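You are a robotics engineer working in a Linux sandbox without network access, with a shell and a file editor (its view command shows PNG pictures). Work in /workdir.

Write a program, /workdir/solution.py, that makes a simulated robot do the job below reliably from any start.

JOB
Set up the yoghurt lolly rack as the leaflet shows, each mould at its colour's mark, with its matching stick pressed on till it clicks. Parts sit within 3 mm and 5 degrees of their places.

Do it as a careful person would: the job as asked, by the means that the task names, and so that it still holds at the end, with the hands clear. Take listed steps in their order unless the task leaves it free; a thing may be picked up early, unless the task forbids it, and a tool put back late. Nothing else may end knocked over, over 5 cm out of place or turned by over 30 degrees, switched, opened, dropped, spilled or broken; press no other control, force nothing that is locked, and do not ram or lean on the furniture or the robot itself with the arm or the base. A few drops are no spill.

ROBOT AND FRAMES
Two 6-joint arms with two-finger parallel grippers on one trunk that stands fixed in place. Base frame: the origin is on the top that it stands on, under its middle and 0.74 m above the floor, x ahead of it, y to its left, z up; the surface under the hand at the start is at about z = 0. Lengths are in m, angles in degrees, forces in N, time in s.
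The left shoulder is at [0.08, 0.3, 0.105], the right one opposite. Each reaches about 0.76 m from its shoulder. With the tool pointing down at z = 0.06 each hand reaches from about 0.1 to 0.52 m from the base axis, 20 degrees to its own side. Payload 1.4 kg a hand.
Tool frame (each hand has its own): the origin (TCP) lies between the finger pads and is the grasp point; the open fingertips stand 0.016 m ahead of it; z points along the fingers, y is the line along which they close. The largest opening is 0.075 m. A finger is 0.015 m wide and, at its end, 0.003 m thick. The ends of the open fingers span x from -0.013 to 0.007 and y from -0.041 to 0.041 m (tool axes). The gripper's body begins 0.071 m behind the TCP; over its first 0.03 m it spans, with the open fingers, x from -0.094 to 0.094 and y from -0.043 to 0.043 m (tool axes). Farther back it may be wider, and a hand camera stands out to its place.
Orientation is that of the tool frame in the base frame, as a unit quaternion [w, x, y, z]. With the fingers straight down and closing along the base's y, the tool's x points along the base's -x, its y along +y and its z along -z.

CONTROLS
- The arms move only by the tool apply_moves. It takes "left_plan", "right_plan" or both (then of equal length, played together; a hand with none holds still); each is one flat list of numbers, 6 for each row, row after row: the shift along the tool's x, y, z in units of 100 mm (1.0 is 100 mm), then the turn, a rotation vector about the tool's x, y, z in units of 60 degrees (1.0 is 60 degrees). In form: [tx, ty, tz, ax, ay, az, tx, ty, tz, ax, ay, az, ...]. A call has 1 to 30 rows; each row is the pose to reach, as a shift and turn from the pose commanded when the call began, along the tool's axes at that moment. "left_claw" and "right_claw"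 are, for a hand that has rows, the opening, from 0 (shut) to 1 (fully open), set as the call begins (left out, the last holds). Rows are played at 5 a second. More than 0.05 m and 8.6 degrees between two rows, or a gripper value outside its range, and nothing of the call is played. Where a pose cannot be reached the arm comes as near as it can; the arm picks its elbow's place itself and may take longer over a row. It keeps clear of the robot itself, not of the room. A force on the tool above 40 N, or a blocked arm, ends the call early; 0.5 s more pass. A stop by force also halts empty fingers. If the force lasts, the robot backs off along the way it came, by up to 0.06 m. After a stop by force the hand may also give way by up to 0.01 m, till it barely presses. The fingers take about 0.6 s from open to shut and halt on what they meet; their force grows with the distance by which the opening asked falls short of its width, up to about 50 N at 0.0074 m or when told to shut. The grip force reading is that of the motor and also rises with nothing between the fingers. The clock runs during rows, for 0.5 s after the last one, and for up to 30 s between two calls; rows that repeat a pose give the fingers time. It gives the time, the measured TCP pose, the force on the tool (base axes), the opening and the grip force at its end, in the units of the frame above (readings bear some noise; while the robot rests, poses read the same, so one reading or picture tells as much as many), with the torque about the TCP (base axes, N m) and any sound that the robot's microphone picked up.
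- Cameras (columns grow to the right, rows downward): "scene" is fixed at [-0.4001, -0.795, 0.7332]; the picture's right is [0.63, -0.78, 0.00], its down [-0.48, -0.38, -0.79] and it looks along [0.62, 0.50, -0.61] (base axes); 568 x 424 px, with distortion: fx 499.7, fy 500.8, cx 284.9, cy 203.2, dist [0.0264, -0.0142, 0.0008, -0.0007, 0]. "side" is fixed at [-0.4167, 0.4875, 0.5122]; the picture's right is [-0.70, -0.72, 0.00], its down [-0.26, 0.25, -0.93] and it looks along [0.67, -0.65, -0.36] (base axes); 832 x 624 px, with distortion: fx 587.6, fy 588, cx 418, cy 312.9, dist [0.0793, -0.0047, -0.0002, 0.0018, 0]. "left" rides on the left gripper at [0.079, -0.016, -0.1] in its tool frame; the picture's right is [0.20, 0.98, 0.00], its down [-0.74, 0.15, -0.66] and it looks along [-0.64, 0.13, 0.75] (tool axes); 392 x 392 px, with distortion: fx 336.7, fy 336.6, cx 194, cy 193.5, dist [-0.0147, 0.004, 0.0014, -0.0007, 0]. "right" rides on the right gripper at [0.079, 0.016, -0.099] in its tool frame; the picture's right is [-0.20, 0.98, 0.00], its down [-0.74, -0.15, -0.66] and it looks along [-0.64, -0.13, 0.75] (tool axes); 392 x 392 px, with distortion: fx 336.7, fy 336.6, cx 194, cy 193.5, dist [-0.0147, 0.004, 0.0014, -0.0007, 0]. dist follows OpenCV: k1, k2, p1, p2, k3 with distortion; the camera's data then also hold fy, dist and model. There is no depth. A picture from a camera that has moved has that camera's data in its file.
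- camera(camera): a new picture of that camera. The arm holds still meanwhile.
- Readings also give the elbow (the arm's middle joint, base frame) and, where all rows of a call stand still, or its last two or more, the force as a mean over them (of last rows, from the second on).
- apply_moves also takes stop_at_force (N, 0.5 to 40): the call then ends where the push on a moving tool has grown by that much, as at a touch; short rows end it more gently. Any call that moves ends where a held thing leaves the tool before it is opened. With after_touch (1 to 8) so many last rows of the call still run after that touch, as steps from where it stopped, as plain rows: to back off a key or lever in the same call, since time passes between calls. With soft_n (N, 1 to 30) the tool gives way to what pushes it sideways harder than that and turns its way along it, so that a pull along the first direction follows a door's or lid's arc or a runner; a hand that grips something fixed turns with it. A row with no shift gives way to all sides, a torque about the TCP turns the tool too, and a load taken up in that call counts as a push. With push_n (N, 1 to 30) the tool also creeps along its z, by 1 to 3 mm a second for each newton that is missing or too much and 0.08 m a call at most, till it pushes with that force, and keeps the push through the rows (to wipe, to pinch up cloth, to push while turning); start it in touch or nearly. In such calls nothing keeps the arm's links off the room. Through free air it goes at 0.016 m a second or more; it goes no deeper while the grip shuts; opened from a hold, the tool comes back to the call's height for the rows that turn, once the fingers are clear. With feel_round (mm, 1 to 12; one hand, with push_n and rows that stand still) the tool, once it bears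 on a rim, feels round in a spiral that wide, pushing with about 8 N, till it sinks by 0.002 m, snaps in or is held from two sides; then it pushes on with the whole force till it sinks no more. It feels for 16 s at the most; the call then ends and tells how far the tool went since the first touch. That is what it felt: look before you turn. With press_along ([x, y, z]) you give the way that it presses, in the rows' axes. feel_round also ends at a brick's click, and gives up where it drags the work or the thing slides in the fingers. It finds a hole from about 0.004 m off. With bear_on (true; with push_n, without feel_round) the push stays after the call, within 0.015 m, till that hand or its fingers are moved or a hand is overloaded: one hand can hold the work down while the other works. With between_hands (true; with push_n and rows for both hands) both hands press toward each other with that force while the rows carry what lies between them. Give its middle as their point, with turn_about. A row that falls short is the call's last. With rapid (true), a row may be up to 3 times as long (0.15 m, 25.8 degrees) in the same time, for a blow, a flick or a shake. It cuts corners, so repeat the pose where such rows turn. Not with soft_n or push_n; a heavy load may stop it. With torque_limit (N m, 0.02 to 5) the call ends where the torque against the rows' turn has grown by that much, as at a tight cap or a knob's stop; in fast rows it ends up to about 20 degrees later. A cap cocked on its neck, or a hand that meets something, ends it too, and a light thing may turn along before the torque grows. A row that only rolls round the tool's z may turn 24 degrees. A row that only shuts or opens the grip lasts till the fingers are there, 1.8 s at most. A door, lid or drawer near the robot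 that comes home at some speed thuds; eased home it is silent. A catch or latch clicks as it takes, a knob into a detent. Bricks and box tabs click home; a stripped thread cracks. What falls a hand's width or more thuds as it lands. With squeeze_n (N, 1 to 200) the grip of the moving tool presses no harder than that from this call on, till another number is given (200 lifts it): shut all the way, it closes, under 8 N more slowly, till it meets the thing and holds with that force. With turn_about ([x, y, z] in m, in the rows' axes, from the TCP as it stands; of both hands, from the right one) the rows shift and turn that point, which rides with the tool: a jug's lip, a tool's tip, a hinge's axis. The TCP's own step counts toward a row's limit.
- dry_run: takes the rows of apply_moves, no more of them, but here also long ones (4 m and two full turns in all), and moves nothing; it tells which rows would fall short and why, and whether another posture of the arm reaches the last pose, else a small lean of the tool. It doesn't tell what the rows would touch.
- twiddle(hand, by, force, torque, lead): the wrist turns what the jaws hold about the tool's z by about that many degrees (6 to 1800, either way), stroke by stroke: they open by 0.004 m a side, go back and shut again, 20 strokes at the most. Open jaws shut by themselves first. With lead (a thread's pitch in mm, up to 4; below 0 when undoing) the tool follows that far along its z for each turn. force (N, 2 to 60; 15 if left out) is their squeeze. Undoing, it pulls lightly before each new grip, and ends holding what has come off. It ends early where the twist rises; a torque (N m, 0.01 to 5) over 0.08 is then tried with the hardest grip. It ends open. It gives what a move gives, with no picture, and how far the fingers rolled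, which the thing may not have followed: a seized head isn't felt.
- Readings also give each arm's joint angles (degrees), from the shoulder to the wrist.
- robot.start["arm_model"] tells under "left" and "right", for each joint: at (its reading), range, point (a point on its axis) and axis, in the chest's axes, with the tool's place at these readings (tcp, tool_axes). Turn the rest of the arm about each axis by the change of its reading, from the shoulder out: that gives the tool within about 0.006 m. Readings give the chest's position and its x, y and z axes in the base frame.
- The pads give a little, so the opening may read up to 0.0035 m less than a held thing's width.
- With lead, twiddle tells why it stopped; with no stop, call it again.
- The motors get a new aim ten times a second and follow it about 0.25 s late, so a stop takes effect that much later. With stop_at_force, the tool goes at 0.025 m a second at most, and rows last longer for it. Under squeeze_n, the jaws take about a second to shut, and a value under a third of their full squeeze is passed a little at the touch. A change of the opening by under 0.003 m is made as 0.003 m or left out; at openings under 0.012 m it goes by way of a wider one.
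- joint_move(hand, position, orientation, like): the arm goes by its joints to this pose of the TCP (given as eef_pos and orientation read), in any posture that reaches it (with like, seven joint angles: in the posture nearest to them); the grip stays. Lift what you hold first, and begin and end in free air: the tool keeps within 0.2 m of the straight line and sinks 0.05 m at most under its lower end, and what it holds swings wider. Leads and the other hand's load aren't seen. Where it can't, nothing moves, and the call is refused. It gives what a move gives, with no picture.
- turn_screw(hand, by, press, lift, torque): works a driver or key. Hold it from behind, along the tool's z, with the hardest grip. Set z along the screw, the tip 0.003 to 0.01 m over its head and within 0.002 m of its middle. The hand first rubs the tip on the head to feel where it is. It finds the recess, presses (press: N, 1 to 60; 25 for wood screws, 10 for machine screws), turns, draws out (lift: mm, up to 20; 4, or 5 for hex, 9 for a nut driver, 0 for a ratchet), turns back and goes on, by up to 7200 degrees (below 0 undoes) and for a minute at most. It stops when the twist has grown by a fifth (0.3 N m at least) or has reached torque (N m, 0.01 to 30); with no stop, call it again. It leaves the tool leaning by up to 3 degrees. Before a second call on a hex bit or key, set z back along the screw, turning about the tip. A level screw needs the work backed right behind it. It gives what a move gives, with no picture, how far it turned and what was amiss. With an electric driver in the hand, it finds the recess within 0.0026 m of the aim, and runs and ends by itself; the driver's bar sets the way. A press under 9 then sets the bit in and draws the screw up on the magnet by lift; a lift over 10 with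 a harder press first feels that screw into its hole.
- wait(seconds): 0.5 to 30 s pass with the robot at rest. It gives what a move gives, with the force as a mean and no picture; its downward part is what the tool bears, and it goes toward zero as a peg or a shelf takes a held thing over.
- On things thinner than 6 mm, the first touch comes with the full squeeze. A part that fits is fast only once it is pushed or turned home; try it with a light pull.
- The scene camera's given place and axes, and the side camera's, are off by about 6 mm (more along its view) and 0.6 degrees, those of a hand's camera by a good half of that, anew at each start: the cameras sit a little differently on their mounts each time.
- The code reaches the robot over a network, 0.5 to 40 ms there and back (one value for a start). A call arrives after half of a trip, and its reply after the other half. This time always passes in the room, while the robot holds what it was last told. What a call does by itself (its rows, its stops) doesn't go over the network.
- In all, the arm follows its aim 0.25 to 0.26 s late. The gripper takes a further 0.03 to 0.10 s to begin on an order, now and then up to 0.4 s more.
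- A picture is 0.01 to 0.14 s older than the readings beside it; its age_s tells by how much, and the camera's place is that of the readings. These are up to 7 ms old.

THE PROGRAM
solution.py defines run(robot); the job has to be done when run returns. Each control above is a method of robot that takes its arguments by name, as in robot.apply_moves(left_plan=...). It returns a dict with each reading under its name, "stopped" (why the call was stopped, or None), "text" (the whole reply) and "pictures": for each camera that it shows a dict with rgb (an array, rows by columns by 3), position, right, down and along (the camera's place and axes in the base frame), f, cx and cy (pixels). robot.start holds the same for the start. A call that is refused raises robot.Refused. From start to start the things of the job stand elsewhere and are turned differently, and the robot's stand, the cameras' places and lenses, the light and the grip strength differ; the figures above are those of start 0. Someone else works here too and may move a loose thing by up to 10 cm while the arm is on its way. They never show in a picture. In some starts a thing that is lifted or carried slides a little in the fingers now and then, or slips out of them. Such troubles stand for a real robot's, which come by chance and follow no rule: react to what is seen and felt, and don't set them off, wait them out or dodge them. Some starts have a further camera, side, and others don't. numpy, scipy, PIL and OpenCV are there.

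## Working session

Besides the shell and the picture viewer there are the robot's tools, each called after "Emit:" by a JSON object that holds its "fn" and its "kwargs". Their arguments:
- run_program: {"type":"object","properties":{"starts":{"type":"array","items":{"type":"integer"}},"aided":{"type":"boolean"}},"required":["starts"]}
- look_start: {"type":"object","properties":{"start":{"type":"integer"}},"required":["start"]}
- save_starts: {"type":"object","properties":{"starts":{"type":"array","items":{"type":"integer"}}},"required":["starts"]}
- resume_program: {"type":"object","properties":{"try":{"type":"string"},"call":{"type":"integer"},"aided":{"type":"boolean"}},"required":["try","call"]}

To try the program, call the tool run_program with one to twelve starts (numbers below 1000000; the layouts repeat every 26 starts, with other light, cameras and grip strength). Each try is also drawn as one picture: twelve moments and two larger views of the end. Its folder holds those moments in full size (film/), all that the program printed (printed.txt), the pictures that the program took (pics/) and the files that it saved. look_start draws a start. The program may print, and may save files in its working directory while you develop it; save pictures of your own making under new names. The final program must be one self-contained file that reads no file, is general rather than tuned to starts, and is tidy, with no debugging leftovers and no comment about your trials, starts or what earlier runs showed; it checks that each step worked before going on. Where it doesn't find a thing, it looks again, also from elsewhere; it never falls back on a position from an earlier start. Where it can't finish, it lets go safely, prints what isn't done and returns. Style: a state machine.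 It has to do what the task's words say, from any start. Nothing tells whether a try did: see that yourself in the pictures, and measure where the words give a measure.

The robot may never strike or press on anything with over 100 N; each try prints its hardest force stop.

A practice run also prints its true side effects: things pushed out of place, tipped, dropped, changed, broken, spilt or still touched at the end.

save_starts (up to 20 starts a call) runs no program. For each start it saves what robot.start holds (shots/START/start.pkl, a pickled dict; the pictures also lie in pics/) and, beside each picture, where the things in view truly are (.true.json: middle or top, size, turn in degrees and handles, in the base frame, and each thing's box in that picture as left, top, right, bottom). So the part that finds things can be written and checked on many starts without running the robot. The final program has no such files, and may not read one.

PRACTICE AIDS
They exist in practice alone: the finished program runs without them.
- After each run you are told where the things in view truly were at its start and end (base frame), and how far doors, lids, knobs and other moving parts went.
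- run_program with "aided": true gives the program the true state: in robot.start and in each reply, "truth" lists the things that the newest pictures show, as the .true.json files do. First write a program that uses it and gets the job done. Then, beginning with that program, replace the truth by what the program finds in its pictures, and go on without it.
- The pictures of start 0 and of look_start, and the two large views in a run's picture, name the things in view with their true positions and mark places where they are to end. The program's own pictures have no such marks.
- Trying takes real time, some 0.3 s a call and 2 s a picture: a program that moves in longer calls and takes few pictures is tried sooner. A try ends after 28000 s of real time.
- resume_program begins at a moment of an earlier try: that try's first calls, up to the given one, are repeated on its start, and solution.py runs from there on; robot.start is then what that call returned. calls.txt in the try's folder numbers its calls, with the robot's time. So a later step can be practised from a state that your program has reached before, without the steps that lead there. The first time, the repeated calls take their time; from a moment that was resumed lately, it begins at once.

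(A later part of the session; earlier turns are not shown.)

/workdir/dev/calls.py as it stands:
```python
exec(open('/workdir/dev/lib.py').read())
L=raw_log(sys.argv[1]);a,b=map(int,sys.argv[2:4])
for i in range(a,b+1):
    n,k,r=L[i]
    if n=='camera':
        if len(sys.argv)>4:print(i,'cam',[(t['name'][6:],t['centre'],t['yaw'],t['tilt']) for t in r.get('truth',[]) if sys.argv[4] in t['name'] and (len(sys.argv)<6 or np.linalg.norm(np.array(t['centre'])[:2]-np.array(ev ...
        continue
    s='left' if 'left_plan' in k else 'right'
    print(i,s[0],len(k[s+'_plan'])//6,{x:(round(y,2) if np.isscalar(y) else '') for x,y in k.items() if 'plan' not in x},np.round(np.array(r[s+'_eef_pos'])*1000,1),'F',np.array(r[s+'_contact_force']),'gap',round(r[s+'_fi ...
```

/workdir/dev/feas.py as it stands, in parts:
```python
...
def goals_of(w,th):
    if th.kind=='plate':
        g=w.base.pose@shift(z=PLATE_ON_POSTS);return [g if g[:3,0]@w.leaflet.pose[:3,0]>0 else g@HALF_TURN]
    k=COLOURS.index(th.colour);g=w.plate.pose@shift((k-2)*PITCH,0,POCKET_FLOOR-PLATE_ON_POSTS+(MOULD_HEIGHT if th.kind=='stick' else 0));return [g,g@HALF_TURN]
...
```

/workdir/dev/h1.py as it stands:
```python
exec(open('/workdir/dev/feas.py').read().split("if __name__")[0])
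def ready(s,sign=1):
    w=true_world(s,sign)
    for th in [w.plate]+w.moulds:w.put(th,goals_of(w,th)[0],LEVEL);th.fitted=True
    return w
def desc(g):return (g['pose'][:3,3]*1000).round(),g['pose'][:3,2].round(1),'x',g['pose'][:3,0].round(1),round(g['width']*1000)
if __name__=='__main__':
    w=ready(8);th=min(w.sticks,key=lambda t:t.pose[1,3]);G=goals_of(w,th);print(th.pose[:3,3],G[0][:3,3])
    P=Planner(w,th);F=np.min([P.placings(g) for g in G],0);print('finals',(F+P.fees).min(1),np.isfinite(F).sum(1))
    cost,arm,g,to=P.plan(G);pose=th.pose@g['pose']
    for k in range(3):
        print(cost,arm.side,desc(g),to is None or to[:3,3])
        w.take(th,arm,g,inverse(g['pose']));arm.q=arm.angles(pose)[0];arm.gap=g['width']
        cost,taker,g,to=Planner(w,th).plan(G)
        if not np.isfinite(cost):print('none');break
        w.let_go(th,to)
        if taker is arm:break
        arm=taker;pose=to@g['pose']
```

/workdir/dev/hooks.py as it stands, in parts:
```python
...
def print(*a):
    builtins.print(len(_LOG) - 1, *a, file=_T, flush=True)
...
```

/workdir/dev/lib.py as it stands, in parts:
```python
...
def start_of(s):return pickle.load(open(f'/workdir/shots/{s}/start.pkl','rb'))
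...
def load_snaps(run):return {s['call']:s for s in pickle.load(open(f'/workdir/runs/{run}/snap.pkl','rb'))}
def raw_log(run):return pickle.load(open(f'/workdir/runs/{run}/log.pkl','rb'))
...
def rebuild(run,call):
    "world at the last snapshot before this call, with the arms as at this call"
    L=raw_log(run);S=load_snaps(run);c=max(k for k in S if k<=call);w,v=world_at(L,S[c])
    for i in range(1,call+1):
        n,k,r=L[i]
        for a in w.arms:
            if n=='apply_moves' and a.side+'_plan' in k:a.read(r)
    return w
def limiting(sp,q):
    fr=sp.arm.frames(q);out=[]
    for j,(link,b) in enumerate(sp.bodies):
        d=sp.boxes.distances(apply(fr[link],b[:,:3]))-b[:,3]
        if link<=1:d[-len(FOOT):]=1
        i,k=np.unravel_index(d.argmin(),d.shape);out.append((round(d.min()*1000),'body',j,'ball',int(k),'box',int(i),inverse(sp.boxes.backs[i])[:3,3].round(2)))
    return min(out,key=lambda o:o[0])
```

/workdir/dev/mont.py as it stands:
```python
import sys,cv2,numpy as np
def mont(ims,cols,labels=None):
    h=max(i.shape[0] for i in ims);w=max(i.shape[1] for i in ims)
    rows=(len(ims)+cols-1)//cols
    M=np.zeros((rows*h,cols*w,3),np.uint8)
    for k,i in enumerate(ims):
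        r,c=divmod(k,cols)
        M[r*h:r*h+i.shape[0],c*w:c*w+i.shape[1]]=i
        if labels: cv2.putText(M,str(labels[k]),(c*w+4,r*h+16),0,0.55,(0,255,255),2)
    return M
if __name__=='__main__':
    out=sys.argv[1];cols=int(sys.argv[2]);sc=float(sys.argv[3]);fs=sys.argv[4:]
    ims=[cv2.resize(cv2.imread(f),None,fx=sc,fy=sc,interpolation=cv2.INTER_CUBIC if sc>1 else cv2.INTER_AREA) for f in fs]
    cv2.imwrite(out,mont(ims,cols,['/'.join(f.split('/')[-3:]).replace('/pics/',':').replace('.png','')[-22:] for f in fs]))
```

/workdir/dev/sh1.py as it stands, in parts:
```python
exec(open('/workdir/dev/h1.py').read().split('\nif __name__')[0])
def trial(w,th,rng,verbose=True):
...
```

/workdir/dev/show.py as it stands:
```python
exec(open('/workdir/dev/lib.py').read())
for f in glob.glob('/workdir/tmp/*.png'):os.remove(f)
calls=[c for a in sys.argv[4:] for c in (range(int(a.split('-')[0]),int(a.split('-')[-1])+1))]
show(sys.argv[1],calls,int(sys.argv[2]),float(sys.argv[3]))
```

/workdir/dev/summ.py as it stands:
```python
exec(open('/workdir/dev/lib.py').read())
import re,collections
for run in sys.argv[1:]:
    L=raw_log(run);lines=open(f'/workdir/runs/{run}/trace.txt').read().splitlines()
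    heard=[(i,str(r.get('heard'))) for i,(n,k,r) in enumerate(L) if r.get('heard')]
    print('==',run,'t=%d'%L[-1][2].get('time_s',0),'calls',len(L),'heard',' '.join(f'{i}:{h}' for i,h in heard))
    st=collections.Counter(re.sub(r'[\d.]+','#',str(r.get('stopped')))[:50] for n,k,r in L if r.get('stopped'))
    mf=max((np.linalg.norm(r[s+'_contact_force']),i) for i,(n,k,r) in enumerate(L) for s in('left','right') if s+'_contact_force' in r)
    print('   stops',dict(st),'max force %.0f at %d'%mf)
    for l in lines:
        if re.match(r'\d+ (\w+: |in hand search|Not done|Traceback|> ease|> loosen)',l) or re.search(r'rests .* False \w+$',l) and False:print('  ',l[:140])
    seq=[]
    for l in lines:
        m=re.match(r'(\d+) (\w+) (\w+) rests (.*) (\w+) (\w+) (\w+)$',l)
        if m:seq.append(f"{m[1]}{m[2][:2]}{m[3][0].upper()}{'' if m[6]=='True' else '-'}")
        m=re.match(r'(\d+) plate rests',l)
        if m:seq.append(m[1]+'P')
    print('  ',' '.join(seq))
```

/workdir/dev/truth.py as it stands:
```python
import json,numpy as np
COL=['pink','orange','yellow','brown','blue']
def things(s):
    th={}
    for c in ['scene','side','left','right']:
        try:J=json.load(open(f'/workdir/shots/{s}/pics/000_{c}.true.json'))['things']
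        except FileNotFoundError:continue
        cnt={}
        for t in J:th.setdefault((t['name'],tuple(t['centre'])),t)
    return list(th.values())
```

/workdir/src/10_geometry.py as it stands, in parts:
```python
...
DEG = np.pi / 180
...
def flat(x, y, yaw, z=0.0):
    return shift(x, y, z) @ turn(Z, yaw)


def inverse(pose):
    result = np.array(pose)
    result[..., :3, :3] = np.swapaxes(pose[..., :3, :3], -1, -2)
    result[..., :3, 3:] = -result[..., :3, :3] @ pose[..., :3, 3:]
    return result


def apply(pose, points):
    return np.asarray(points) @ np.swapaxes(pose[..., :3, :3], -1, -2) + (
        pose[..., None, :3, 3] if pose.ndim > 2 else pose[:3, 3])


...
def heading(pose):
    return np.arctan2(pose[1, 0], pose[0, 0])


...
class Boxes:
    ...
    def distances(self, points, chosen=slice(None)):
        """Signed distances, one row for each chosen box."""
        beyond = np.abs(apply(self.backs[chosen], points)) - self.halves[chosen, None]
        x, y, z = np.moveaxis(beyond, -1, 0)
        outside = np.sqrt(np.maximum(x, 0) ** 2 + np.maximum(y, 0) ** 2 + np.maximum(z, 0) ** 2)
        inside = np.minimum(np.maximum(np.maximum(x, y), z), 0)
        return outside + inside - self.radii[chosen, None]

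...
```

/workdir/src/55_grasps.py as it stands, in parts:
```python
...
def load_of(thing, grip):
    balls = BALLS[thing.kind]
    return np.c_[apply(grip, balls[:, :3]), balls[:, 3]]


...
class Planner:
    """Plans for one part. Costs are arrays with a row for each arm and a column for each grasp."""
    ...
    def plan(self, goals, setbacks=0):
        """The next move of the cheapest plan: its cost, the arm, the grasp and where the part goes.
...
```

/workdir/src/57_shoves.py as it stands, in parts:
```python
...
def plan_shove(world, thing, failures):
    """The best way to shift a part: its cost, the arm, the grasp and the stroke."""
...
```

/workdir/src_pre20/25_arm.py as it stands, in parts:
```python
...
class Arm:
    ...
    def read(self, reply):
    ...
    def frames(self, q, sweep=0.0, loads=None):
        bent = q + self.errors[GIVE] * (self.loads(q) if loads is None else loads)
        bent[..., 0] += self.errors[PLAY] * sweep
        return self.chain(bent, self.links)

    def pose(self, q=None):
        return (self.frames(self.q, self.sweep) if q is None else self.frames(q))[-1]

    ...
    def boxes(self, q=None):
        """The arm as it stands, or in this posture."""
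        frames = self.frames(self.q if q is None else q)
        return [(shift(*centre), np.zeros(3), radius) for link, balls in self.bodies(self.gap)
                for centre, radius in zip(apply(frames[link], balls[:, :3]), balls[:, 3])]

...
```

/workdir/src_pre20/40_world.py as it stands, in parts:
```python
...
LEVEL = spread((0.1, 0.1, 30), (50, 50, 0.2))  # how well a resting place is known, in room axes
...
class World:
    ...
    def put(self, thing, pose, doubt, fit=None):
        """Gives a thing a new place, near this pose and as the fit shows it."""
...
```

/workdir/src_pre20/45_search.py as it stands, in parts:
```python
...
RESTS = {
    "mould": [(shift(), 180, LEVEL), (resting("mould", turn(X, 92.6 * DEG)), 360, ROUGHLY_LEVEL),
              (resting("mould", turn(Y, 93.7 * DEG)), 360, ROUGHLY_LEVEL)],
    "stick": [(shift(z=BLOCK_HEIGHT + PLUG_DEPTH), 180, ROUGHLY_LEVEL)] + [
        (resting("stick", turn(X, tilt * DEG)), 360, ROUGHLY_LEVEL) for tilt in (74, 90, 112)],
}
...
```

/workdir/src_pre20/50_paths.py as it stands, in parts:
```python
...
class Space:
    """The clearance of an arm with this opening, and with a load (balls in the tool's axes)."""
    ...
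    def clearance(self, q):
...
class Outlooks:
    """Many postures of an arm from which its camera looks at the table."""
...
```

```bash
cd /workdir; cp -r src src_020; ls runs/020_start37; cat runs/020_start37/printed.txt | tail -5; tail -5 runs/020_start37/calls.txt | cut -c1-200; grep -v " press " runs/020_start37/trace.txt | tail -42 | cut -c1-170
```

```text
calls.txt
film
film.png
pics
printed.txt
solution.py
trace.txt
423 581.7 s apply_moves
424 586.0 s apply_moves
425 586.0 s camera
426 589.3 s apply_moves
427 589.4 s camera
315 > carry pink stick r 437.6
316 first look [ 0.2  0.2  0.4 -0.3  0.2  1.7] (np.int64(119), np.float64(0.93))
316 plan 4.8 right [-0.  9. 43.] [ 0.  -0.8 -0.7] 21 skew 0 [0.22 0.04 0.02]
319 > align pink stick r 448.6
322 > lower pink stick r 450.8
328 > release pink stick r 456.5
333 pink stick rests [-0.3 -0.2 -0.4 -0.5  0.9 -0.3] False False False
333 > locate pink stick r None
333 plan 1.4 right [ 0.  3. 33.] [-0.  -0.5 -0.9] 21 skew 0 [ 0.2  -0.15  0.09]
333 > reach pink stick r None
338 > take pink stick r None
342 pink stick taken [-0.1  0.3  0.1 -0.5 -0.1  0. ] gap 20.5 True
344 > carry pink stick r 473.4
345 first look [ 0.1  0.1 -0.2 -0.3  0.3  0.5] (np.int64(127), np.float64(1.0))
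345 plan 1.3 right [-0.  4. 33.] [ 0.  -0.5 -0.9] 21 skew 0 [ 0.2  -0.15  0.09]
348 > align pink stick r 480.6
353 > lower pink stick r 485.9
367 > release pink stick r 499.6
372 pink stick rests [ 0.6 -0.1  0.6  0.8 -0.2  0.7] True True False
372 > locate orange stick r None
372 plan 0.7 right [ 0.  1. 27.] [-0.  -0.3 -1. ] 21 skew 0 [ 0.23 -0.21  0.09]
372 > reach orange stick r None
377 > take orange stick r None
380 orange stick taken [-0.2  0.1 -0.2  0.4  0.8 -0.3] gap 19.8 True
382 > carry orange stick r 518.6
383 first look [ 0.5  0.4  0.1 -0.6  0.2  0.7] (np.int64(112), np.float64(0.98))
383 plan 0.3 right [-0.  1. 27.] [ 0.  -0.3 -0.9] 21 skew 0 [ 0.23 -0.21  0.09]
386 > align orange stick r 525.0
392 > lower orange stick r 531.2
404 > release orange stick r 543.0
409 orange stick rests [-0.1 -0.5  0.4  1.1 -0.2  1.7] True True False
409 > locate yellow stick r None
409 plan inf left [-3.  0. 22.] [0.9 0.  0.5] 8 skew 0 [ 0.26 -0.26  0.09]
409 locate: no way to move the yellow stick
409 > recover yellow stick r None
409 > locate blue stick r None
409 plan -0.8 right [27. 24.  9.] [-0.3 -0.8 -0.5] 45 skew 0 [-0.04 -0.01  0.  ]
409 > reach blue stick r None
414 > shove blue stick r None
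420 shoved 0.0 [-46.  -8.  -1.] [ 2.6  1.1 -0.5]
423 > locate blue stick r 581.7
427 found blue stick [ 0.749 -0.229  0.016] up -0.46 moved 49
```

```bash
cd /workdir && grep -v " press " runs/020_start11/trace.txt | awk '$1>=300' | cut -c1-150 | grep -v "> \(reach\|align\|lower\|release\|carry\|take\)" | head -120
```

```text
303 brown stick rests [-1.6 -0.1  0.3  0.4  0.1  2.5] True True False
303 > locate blue stick r None
303 plan 9.0 right [ 0.  8. 34.] [-0.  -0.8 -0.6] 21 skew 33 [ 0.32 -0.38  0.09]
313 blue stick taken [ 0.9  0.4  0.1  4.7 -4.   1.5] gap 8.1 True
313 take: the jaws missed the blue stick
313 > recover blue stick r 434.6
316 > locate blue stick r 438.9
320 found blue stick [ 0.753 -0.217  0.017] up -0.37 moved 13
320 plan inf left [-3.  0. 22.] [0.9 0.  0.5] 8 skew 0 [ 0.32 -0.38  0.09]
320 locate: no way to move the blue stick
320 > recover blue stick r None
320 > locate pink stick r None
320 plan 5.2 right [ 0.  8. 34.] [-0.  -0.8 -0.6] 21 skew 0 [0.22 0.04 0.02]
328 pink stick taken [-0.3 -0.1  0.1  1.5  0.3  1.2] gap 20.9 True
331 first look [ 0.1 -0.2  0.   0.  -0.3  0.5] (np.int64(130), np.float64(0.93))
331 plan 4.8 right [ 0.  9. 36.] [ 0.  -0.8 -0.6] 21 skew 0 [0.21 0.1  0.02]
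349 pink stick rests [-0.7 -0.1  0.4 -0.4  0.1  0.1] False False False
349 > locate pink stick r None
349 plan 1.4 right [ 0.  3. 33.] [-0.  -0.5 -0.9] 21 skew 0 [ 0.2  -0.15  0.09]
359 pink stick taken [ 0.4  0.1 -0.5 -1.5 -1.3  0.8] gap 20.5 True
362 first look [ 1.3  0.  -1.3 -1.  -0.3 -0.6] (np.int64(125), np.float64(0.8))
362 plan 1.6 right [ 0.  5. 32.] [ 0.  -0.5 -0.9] 21 skew 0 [ 0.2  -0.15  0.09]
393 pink stick rests [ 0.7 -0.6  0.3  0.5  0.5  1.1] True True False
393 > locate orange stick r None
393 plan 0.7 right [ 0.  1. 27.] [-0.  -0.4 -0.9] 21 skew 0 [ 0.23 -0.21  0.09]
402 orange stick taken [-0.1 -0.2  0.1 -1.4  0.5 -1.4] gap 19.8 True
405 first look [-1.4  0.3 -0.1 -0.1  0.  -0.2] (np.int64(130), np.float64(0.95))
405 plan 1.2 right [-0.  2. 25.] [-0.  -0.4 -0.9] 21 skew 0 [ 0.23 -0.21  0.09]
428 orange stick rests [-0.4  0.1  0.3 -0.9  0.6  1.3] True True False
428 > locate yellow stick r None
428 plan 2.5 right [-4. 12. 36.] [ 0.4 -0.7 -0.6] 20 skew 0 [-0.06 -0.04  0.  ]
433 > shove yellow stick r None
440 shoved 12.1 [-57. -31.   1.] [1.2 0.4 1.8]
443 > locate yellow stick r 618.1
445 plan 8.4 right [ 0.  7. 35.] [-0.  -0.7 -0.7] 21 skew 6 [0.22 0.04 0.02]
454 yellow stick taken [ 0.1 -0.3 -0.3  0.1  0.1  0.2] gap 21.1 True
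458 first look [-0.8 -0.7 -1.7 -0.5  0.5  0.3] (np.int64(85), np.float64(0.97))
458 plan 4.8 right [ 0.  7. 36.] [ 0.  -0.7 -0.7] 21 skew 6 [0.22 0.04 0.02]
477 yellow stick rests [-0.9  0.9 -0.7 -1.2  0.7  0.7] False False False
477 > locate yellow stick r None
477 plan 1.3 right [ 0.  3. 33.] [-0.  -0.5 -0.9] 21 skew 0 [ 0.26 -0.27  0.09]
485 yellow stick taken [ 0.   0.2 -0.   0.2 -1.8 -0. ] gap 20.7 True
488 first look [ 1.   0.3 -0.8 -0.  -0.2  1. ] (np.int64(132), np.float64(0.88))
488 plan 1.5 right [ 0.  3. 34.] [ 0.  -0.5 -0.9] 21 skew 0 [ 0.26 -0.27  0.09]
516 yellow stick rests [ 0.3  0.1 -0.1 -0.4 -0.2  0.9] True True False
516 > locate blue stick r None
516 plan -1.5 right [28. 26.  6.] [-0.5 -0.8 -0.4] 20 skew 0 [-0.07 -0.02  0.  ]
521 > shove blue stick r None
526 shoved 0.0 [-66. -23.  -1.] [-0.9  0.  -0.6]
529 > locate blue stick r 741.9
533 found blue stick [ 0.766 -0.228  0.013] up 0.28 moved 82
533 plan -1.4 right [17.  5. 46.] [-0.6 -0.4 -0.7] 32 skew 0 [-0.07 -0.02  0.  ]
538 > shove blue stick r None
544 shoved 0.0 [-67. -22.   0.] [ 2.5  0.6 -0.1]
547 > locate blue stick r 777.9
551 found blue stick [ 0.772 -0.232  0.013] up 0.28 moved 77
551 plan -0.6 right [18.  2. 43.] [-0.7 -0.4 -0.6] 32 skew 0 [-0.07  0.    0.  ]
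556 > shove blue stick r None
562 shoved 0.0 [-70.   1.  -1.] [ 2.1  1.  -0.9]
565 > locate blue stick r 812.2
569 found blue stick [ 0.78  -0.238  0.015] up 0.28 moved 80
569 plan 1.1 right [ 8.  6. 45.] [-0.8 -0.3 -0.5] 32 skew 0 [-0.02  0.01  0.  ]
574 > shove blue stick r None
578 shoved 7.2 [-23.  11.  -2.] [ 2.4 -0.4  0.3]
581 > locate blue stick r 843.6
583 plan -1.0 right [15.  7. 40.] [-0.6 -0.4 -0.7] 32 skew 0 [-0.07 -0.01  0.  ]
588 > shove blue stick r None
594 shoved 0.0 [-69. -11.  -2.] [-0.4  0.  -0.5]
597 > locate blue stick r 875.5
601 found blue stick [ 0.763 -0.232  0.013] up -0.46 moved 69
601 plan -0.4 right [35. 25.  3.] [-0.6 -0.8 -0.2] 20 skew 0 [-0.07  0.    0.  ]
606 > shove blue stick r None
611 shoved 0.0 [-70.   1.  -1.] [ 1.1 -1.8 -0.3]
614 > locate blue stick r 908.2
618 found blue stick [ 0.77  -0.237  0.014] up 0.28 moved 78
618 plan -1.0 right [14.  6. 46.] [-0.6 -0.5 -0.6] 20 skew 0 [-0.07  0.    0.  ]
623 > shove blue stick r None
628 shoved 0.1 [-70.   0.  -1.] [1.8 0.3 0.1]
631 > locate blue stick r 942.5
635 found blue stick [ 0.762 -0.227  0.014] up -0.38 moved 65
635 plan -0.4 right [27. 22.  7.] [-0.5 -0.8 -0.3] 32 skew 0 [-0.07  0.    0.  ]
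640 > shove blue stick r None
645 shoved 0.0 [-73.  -2.  -3.] [ 2.1 -0.2  0.3]
648 > inspect blue stick r 976.8
652 inspect [] [(np.float64(1.8), 0), (np.float64(2.2), 0), (np.float64(1.4), 0), (np.float64(1.7), 0), (np.float64(2.3), 0)]
652 > finish blue stick r None
654 Not done: blue stick
```

```bash
cd /workdir && cat > tmp/d1.py <<'EOF'
exec(open('/workdir/dev/h1.py').read().split('\nif __name__')[0])
import resource
rss=lambda:resource.getrusage(resource.RUSAGE_SELF).ru_maxrss//1024
w=ready(11);print('start',rss());th=min(w.sticks,key=lambda t:np.linalg.norm(t.pose[:2,3]-[.756,-.24]))
Planner(w,th).plan(goals_of(w,th));print('plan',rss())
t=time.time();plan_shove(w,th,[]);print('shove',rss(),time.time()-t)
w=ready(14);th=w.moulds[0];th.fitted=False;w.put(th,flat(.5,-.76,300*DEG)@RESTS['mould'][1][0],LEVEL)
t=time.time();plan_shove(w,th,[]);print('shove',rss(),time.time()-t)
EOF
python tmp/d1.py; cat > tmp/d2.py <<'EOF'
exec(open('/workdir/dev/lib.py').read())
import resource
rss=lambda:resource.getrusage(resource.RUSAGE_SELF).ru_maxrss//1024
w=World(start_of(11));print(rss());Outlooks(w,w.arms[0]);print('outlooks',rss())
L=raw_log('020_start11')
for c in (308,520,533,537,551,555,569,601,618,635):
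    r=L[c][2]
    for t in r.get('truth',[]):
        if t['name']=='lolly stick' and t['centre'][0]>.7 and t['centre'][1]>-.3:print(c,L[c][0],{k:v for k,v in t.items() if k in('centre','yaw','tilt','middle')})
S=load_snaps('020_start11')
for c in (308,520,533,537,551,555,569,601,618,635):
    if c in S:p=S[c]['things']['blue stick']['pose'];print(c,apply(p,(0,0,-.008)),'yaw %.0f tilt %.0f'%(heading(p)/DEG,np.arccos(p[2,2])/DEG),'x up %.2f'%p[2,0])
EOF
python tmp/d2.py; cat /sys/fs/cgroup/memory.max /sys/fs/cgroup/memory.events 2>/dev/null; free -m
```

```text
start 62
plan 177
shove 536 4.49922776222229
shove 536 9.223424911499023
62
outlooks 160
308 camera {'centre': [0.756, -0.24, 0.018], 'yaw': -127.0, 'tilt': 90}
520 apply_moves {'centre': [0.759, -0.228, 0.021], 'yaw': -129.0, 'tilt': 112}
533 camera {'centre': [0.77, -0.237, 0.014], 'yaw': -131.0, 'tilt': 74}
537 apply_moves {'centre': [0.77, -0.237, 0.014], 'yaw': -131.0, 'tilt': 74}
551 camera {'centre': [0.776, -0.242, 0.014], 'yaw': -134.0, 'tilt': 74}
555 apply_moves {'centre': [0.776, -0.242, 0.014], 'yaw': -134.0, 'tilt': 74}
569 camera {'centre': [0.785, -0.247, 0.014], 'yaw': -132.0, 'tilt': 74}
601 camera {'centre': [0.764, -0.239, 0.021], 'yaw': -125.0, 'tilt': 112}
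618 camera {'centre': [0.775, -0.245, 0.014], 'yaw': -126.0, 'tilt': 74}
635 camera {'centre': [0.765, -0.236, 0.021], 'yaw': -131.0, 'tilt': 112}
308 [ 0.756 -0.235  0.016] yaw -126 tilt 90 x up -0.00
533 [ 0.692 -0.247  0.019] yaw -129 tilt 112 x up 0.01
551 [ 0.703 -0.254  0.013] yaw -131 tilt 74 x up 0.01
569 [ 0.706 -0.236  0.013] yaw -133 tilt 73 x up -0.00
601 [ 0.702 -0.251  0.014] yaw -127 tilt 75 x up 0.01
618 [ 0.698 -0.235  0.017] yaw -128 tilt 117 x up 0.07
635 [ 0.704 -0.24   0.013] yaw -125 tilt 73 x up 0.01
               total        used        free      shared  buff/cache   available
Mem:            3984         409        3517          13         287        3575
Swap:              0           0           0
```

```bash
cd /workdir && rm -f tmp/*.png; python dev/show.py 020_start11 4 1.0 308 520 533 537 551 555 601 605; for r in 1 17 19 20 22 23 24 3 14 21; do python dev/summ.py 020_start$r | cut -c1-220; done
```

```text
== 020_start1 t=1042 calls 727 heard 450:snap 522:snap 558:snap 614:snap 713:snap
   stops {'stopped in row # (right hand): the force on the to': 1, 'stopped in row # (right hand): the held thing left': 1} max force 31 at 392
   97 > ease pink mould l None
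   288 reach: the orange stick is not where it was
   377 > loosen orange stick r 578.1
   573 take: the blue stick did not come up
   629 > loosen orange stick r 921.0
   667 > loosen orange stick l 967.5
   703 > loosen orange stick r 1009.1
   69P 113piM 148orM 183yeM 215brM 247blM- 283blM 367orS- 398orS- 456yeS 487brS- 528brS 564piS 620blS 654orS- 693orS- 719orS
== 020_start17 t=824 calls 569 heard 355:snap 446:snap 482:snap 518:snap 554:snap
   stops {} max force 17 at 352
   368 reach: the blue stick is not where it was
   84P 120piM 155orM 190yeM 222brM 255blM- 288blM 361brS 399blS- 452blS 488piS 524orS 560yeS
== 020_start19 t=1058 calls 735 heard 474:snap 544:snap 618:snap 683:snap 720:snap
   stops {'stopped in row # (right hand): the held thing left': 1, 'stopped in row # (right hand): the force on the to': 8} max force 21 at 449
   56 take: the plate did not come up
   59 carry: the plate has slipped out of the hand
   107 reach: the brown mould is not where it was
   130 in hand search brown mould False
   251 > ease yellow mould r None
   260 > ease yellow mould r None
   270 > ease yellow mould r None
   280 > ease yellow mould r None
   291 > ease yellow mould r None
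   326 > ease yellow mould r None
   465 > loosen pink stick l 676.2
   103P 150brM 187piM 223orM 296yeM- 342yeM 374blM- 406blM 455piS- 480piS 550yeS 584blS- 624blS 689brS 726orS
== 020_start20 t=711 calls 510 heard 291:snap 358:snap 425:snap 463:snap 499:snap
   stops {'stopped in row # (right hand): the force on the to': 1} max force 12 at 499
   79P 116piM 152orM 186yeM 222brM 257blM 297orS 326yeS- 364yeS 431brS 469piS 505blS
== 020_start22 t=847 calls 604 heard 413:snap 473:snap 515:snap 554:snap 591:snap
   stops {'stopped in row # (right hand): the force on the to': 1, 'stopped in row # (left hand): the force on the too': 3} max force 27 at 413
   106 > ease pink mould l None
   262 > ease blue mould l None
   273 > ease blue mould l None
   284 > ease blue mould l None
   295 > ease blue mould l None
   306 > ease blue mould l None
   398 > loosen brown stick r 572.1
   78P 122piM 156orM 194yeM 231brM 311blM 341brS- 387brS- 419brS 479blS 521piS 560orS 597yeS
== 020_start23 t=655 calls 497 heard 297:snap 374:snap 409:snap 447:snap 482:snap
   stops {} max force 9 at 404
   314 take: the hand met something on its way to the brown stick
   63P 98piM 136orM 170yeM 204brM 242blM 303orS 347brS- 380brS 415piS 453yeS 488blS
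== 020_start24 t=713 calls 548 heard 319:snap 391:snap 460:snap 497:snap 533:snap
   stops {'stopped in row # (right hand): the force on the to': 1} max force 24 at 294
   310 > loosen pink stick r 410.5
   61P 97piM 133orM 166yeM 197brM 233blM 300piS- 325piS 354brS- 397brS 430blS- 466blS 503orS 539yeS
== 020_start3 t=974 calls 715 heard 345:snap 488:snap 557:snap 599:thud 653:snap 698:snap
   stops {'stopped in row # (right hand): the force on the to': 1, 'stopped in row # (right hand): the held thing left': 1, 'stopped in row # (right hand): the arm was blocked': 1, 'stopped in row # (left hand): the held
   57 > ease plate r None
   219 take: the right arm was stopped: stopped in row 4 (right hand): the held thing left the tool; the commanded pose is now the measured one
   434 > loosen brown stick r 583.7
   576 in hand search blue stick False
   579 in hand search blue stick True
   580 carry: the right arm was stopped: stopped in row 25 (right hand): the arm was blocked (forearm on something outside); the commanded pose
   599 take: the left arm was stopped: stopped in row 10 (left hand): the held thing left the tool; the commanded pose is now the measured one
   668 > loosen brown stick r 920.9
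   694 > loosen brown stick r 946.1
   73P 106piM 139orM 171yeM 209brM 280blM 311orS- 351orS 381brS- 425brS- 450brS- 494piS 563yeS 659blS 685brS- 706brS
== 020_start14 t=720 calls 525 heard 329:snap 370:snap 436:snap 474:snap 510:snap
   stops {} max force 10 at 504
   72P 108piM 142orM 176yeM 210brM 243blM- 278blM 335orS 376yeS 406brS- 442brS 480piS 516blS
== 020_start21 t=969 calls 652 heard 321:snap 410:snap 465:snap 509:snap 548:thud 638:snap
   stops {'stopped in row # (right hand): the force on the to': 1, 'stopped in row # (right hand): the held thing left': 1, 'stopped in row # (left hand): the held thing left ': 1} max force 31 at 386
   401 > loosen brown stick r 571.5
   515 locate: no way to move the orange stick
   548 carry: the right arm was stopped: stopped in row 14 (right hand): the held thing left the tool; the commanded pose is now the measured o
   598 take: the left arm was stopped: stopped in row 4 (left hand): the held thing left the tool; the commanded pose is now the measured one
   68P 102piM- 136piM 171orM 201yeM 237brM 275blM 327yeS 392brS- 416brS 471blS 515piS 585orS- 644orS
```

View /workdir/tmp/a.png

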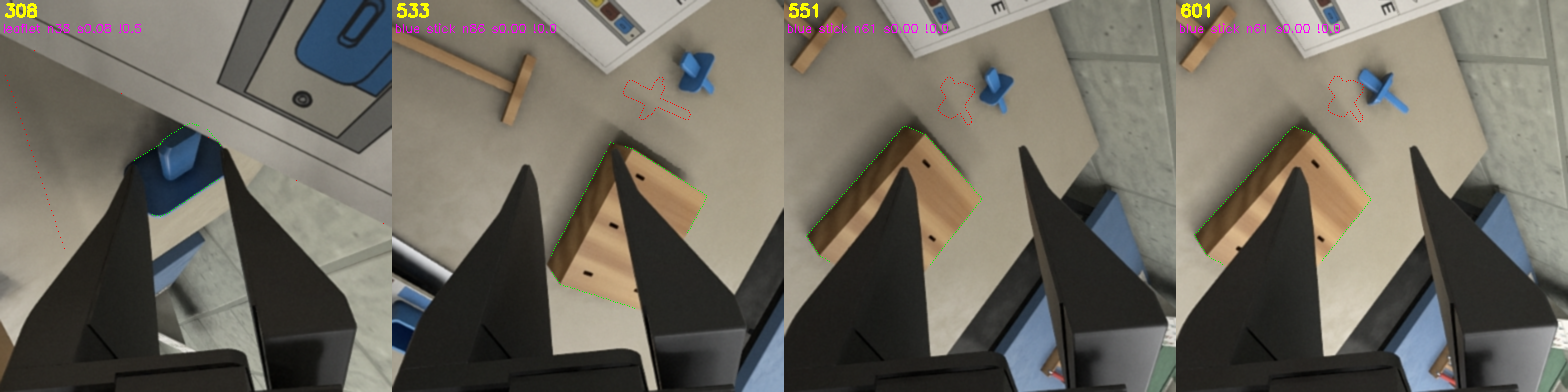

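```bash
cd /workdir && grep -v " press " runs/020_start3/trace.txt | awk '$1>=563 && $1<=605' | cut -c1-190; python dev/calls.py 020_start3 577 583 | cut -c1-260
```

```text
563 yellow stick rests [-0.5 -0.   0.5  0.3  1.2  1.5] True True False
563 > locate blue stick r None
563 plan 7.3 right [ 0.  9. 33.] [-0.  -0.9 -0.5] 21 skew 21 [ 0.28 -0.46  0.09]
563 > reach blue stick r None
568 > take blue stick r None
572 blue stick taken [ 0.4 -0.4 -0.3 -1.5 -1.4 -0.4] gap 17.6 True
575 > carry blue stick r 779.2
576 in hand search blue stick False
576 first look [0. 0. 0. 0. 0. 0.] None
576 plan 5.7 right [ 0.  9. 32.] [-0.  -0.9 -0.5] 12 skew 21 [ 0.46 -0.49  0.02]
579 in hand search blue stick True
580 carry: the right arm was stopped: stopped in row 25 (right hand): the arm was blocked (forearm on something outside); the commanded pose is now the measured one
580 > recover blue stick r 800.1
583 > carry blue stick r 805.2
584 first look [-0.   0.   0.  -0.1  0.1 -0. ] (np.int64(108), np.float64(0.83))
584 plan 7.4 left [  0.   0. -35.] [0. 0. 1.] 3 skew 0 [ 0.32 -0.1   0.21]
586 > reach blue stick l None
591 > take blue stick l None
596 blue stick taken [-0.3  0.1  0.  -0.5 -0.2  0.5] gap 2.2 True
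599 take: the left arm was stopped: stopped in row 10 (left hand): the held thing left the tool; the commanded pose is now the measured one
599 > recover blue stick l 829.5
601 > locate blue stick l 831.8
605 found block [ 0.713 -0.348  0.   ] up 1.00 moved 22
605 found blue stick [0.173 0.043 0.017] up -0.39 moved 166
605 plan 4.0 left [  0.   2. -31.] [-0.  -0.3  1. ] 12 skew 0 True
605 > reach blue stick l None
577 r 30 {} [ 486.4 -492.5  111.3] F [ 2.8 -1.4  0.4] gap 7.0  
578 r 7 {} [ 448.7 -524.5   96.2] F [-0.1  0.4 -0.1] gap 7.0  
580 r 25 {} [ 440.2 -539.2   63.9] F [-0.4 -0.2  0.8] gap 7.0 stopped in row 25 
581 r 2 {'squeeze_n': 200, 'right_claw': 0.0} [ 440.3 -539.2   63.9] F [-0.9 -0.3  1.9] gap 7.0  
582 r 10 {} [ 442.  -537.9  128.9] F [ 0.3 -0.2 -1.5] gap 7.0  
583 r 6 {} [ 443.1 -538.5  219.6] F [ 0.9 -0.1 -0.5] gap 7.0  
```

```bash
cd /workdir && cat > tmp/d1.py <<'EOF'
exec(open('/workdir/dev/lib.py').read())
L=raw_log('020_start3')
print(L[580][2]['text'][:900])
for c in (1,300,562,576,579,584,605,650):
    for k in range(c,c+12):
        T=[t for t in L[k][2].get('truth',[]) if t['name']=='stick block']
        if T and L[k][0]=='camera':print(k,T[0]['centre'],T[0]['yaw']);break
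w=rebuild('020_start3',580);a=w.arms[1];th=a.held
print('q',a.q/DEG,'elbow read',L[580][2]['right_elbow'])
sp=Space(w,a,a.gap,load_of(th,th.grip),alone=True);print(sp.clearance(a.q[None]),limiting(sp,a.q))
fr=a.frames(a.q)
for j,(link,b) in enumerate(sp.bodies):
    d=sp.boxes.distances(apply(fr[link],b[:,:3]))-b[:,3];d[-3:]=1
    i,k=np.unravel_index(d.argmin(),d.shape);print(j,link,round(d.min()*1000),apply(fr[link],b[k,:3]),inverse(sp.boxes.backs[i])[:3,3].round(3))
print([f[:3,3] for f in fr])
rows=np.array(L[580][1]['right_plan']).reshape(-1,6);print(rows[::4].round(2),len(rows))
EOF
python tmp/d1.py; ls runs/020_start3/film; grep -n "^5[78][0-9] " runs/020_start3/calls.txt | cut -c1-60 | tail -14
```

```text
time_s: 800.1
left_eef_pos: [0.2503, 0.299, 0.2576]
left_orientation: [0.295, 0.002, 0.956, -0.003]
left_contact_force: [0.2, 0.9, 0.2]
left_ft_torque: [0.01, 0.01, 0.0]
left_finger_gap: 0.0164
left_grasp_force: 0.1
left_joint angles: [0.0, -30.3, 0.0, 98.2, 77.8, 89.7, -0.1]
left_elbow: [-0.0531, 0.2999, 0.333]
right_eef_pos: [0.4402, -0.5392, 0.0639]
right_orientation: [0.546, 0.548, 0.524, 0.356]
right_contact_force: [-0.4, -0.2, 0.8]
right_ft_torque: [-0.03, -0.08, -0.01]
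right_finger_gap: 0.007
right_grasp_force: 30.5
right_joint angles: [-49.1, 27.6, 0.0, 140.8, -67.8, 54.5, 73.2]
right_elbow: [0.1531, -0.4078, 0.3388]
right joints allow a turn about the tool's z of: [40.0, -190.0]
the right forearm leant on something, up to 24 N
chest position: [-0.0001, 0.0, 0.1051]
chest axes: [[1.0, 0.0, 0.0001], [0.0, 1.0, -0.0002], [-0.0001, 0.0002, 1.0]]
hardest press of base, trunk or arm s
1 [0.693, -0.364, 0.028] -63.0
563 [0.693, -0.364, 0.028] -63.0
576 [0.712, -0.351, 0.028] 15.0
579 [0.712, -0.351, 0.028] 15.0
584 [0.712, -0.351, 0.028] 15.0
q [-49.102  27.713 140.838 -67.935 -35.455  73.182] elbow read [0.1531, -0.4078, 0.3388]
[-0.006] (-6, 'body', 1, 'ball', 5, 'box', 27, array([ 0.28, -0.46,  0.07]))
0 1 62 [ 0.07  -0.315  0.104] [ 0.    0.   -0.05]
1 2 -6 [ 0.224 -0.486  0.111] [ 0.282 -0.459  0.069]
2 3 3 [ 0.273 -0.541  0.098] [ 0.335 -0.341  0.054]
3 6 13 [ 0.302 -0.549  0.095] [ 0.335 -0.341  0.054]
4 6 14 [ 0.36  -0.433  0.078] [ 0.335 -0.341  0.054]
5 6 49 [ 0.378 -0.529  0.061] [ 0.    0.   -0.05]
6 6 31 [ 0.462 -0.523  0.034] [ 0.    0.   -0.05]
[array([ 0.059, -0.301, -0.001]), array([ 0.07 , -0.315,  0.104]), array([ 0.15 , -0.407,  0.339]), array([ 0.224, -0.486,  0.11 ]), array([ 0.273, -0.541,  0.098]), array([ 0.272, -0.541,  0.099]), array([ 0.441, -0.535,  0.066])]
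[[ 0.02 -0.05 -0.12 -0.02  0.   -0.  ]
 [ 0.06  0.02 -0.3  -0.18  0.04 -0.06]
 [-0.04  0.45  0.07 -0.45  0.11 -0.19]
 [-0.13  0.59  0.28 -0.72  0.14 -0.34]
 [-0.19  0.44  0.33 -0.98  0.14 -0.51]
 [-0.19  0.09  0.26 -1.19  0.1  -0.67]
 [-0.23 -0.11  0.56 -1.3   0.06 -0.71]] 25
00_0s.png
01_54s.png
02_83s.png
03_120s.png
04_171s.png
05_240s.png
06_303s.png
07_419s.png
08_574s.png
09_749s.png
10_837s.png
11_974s.png
576:576 779.2 s camera
577:577 790.4 s apply_moves
578:578 792.4 s apply_moves
579:579 792.4 s camera
580:580 800.1 s apply_moves
581:581 801.0 s apply_moves
582:582 803.5 s apply_moves
583:583 805.2 s apply_moves
584:584 805.2 s camera
585:585 810.6 s apply_moves
586:586 810.6 s camera
587:587 812.1 s apply_moves
588:588 816.1 s apply_moves
589:589 816.1 s camera
```

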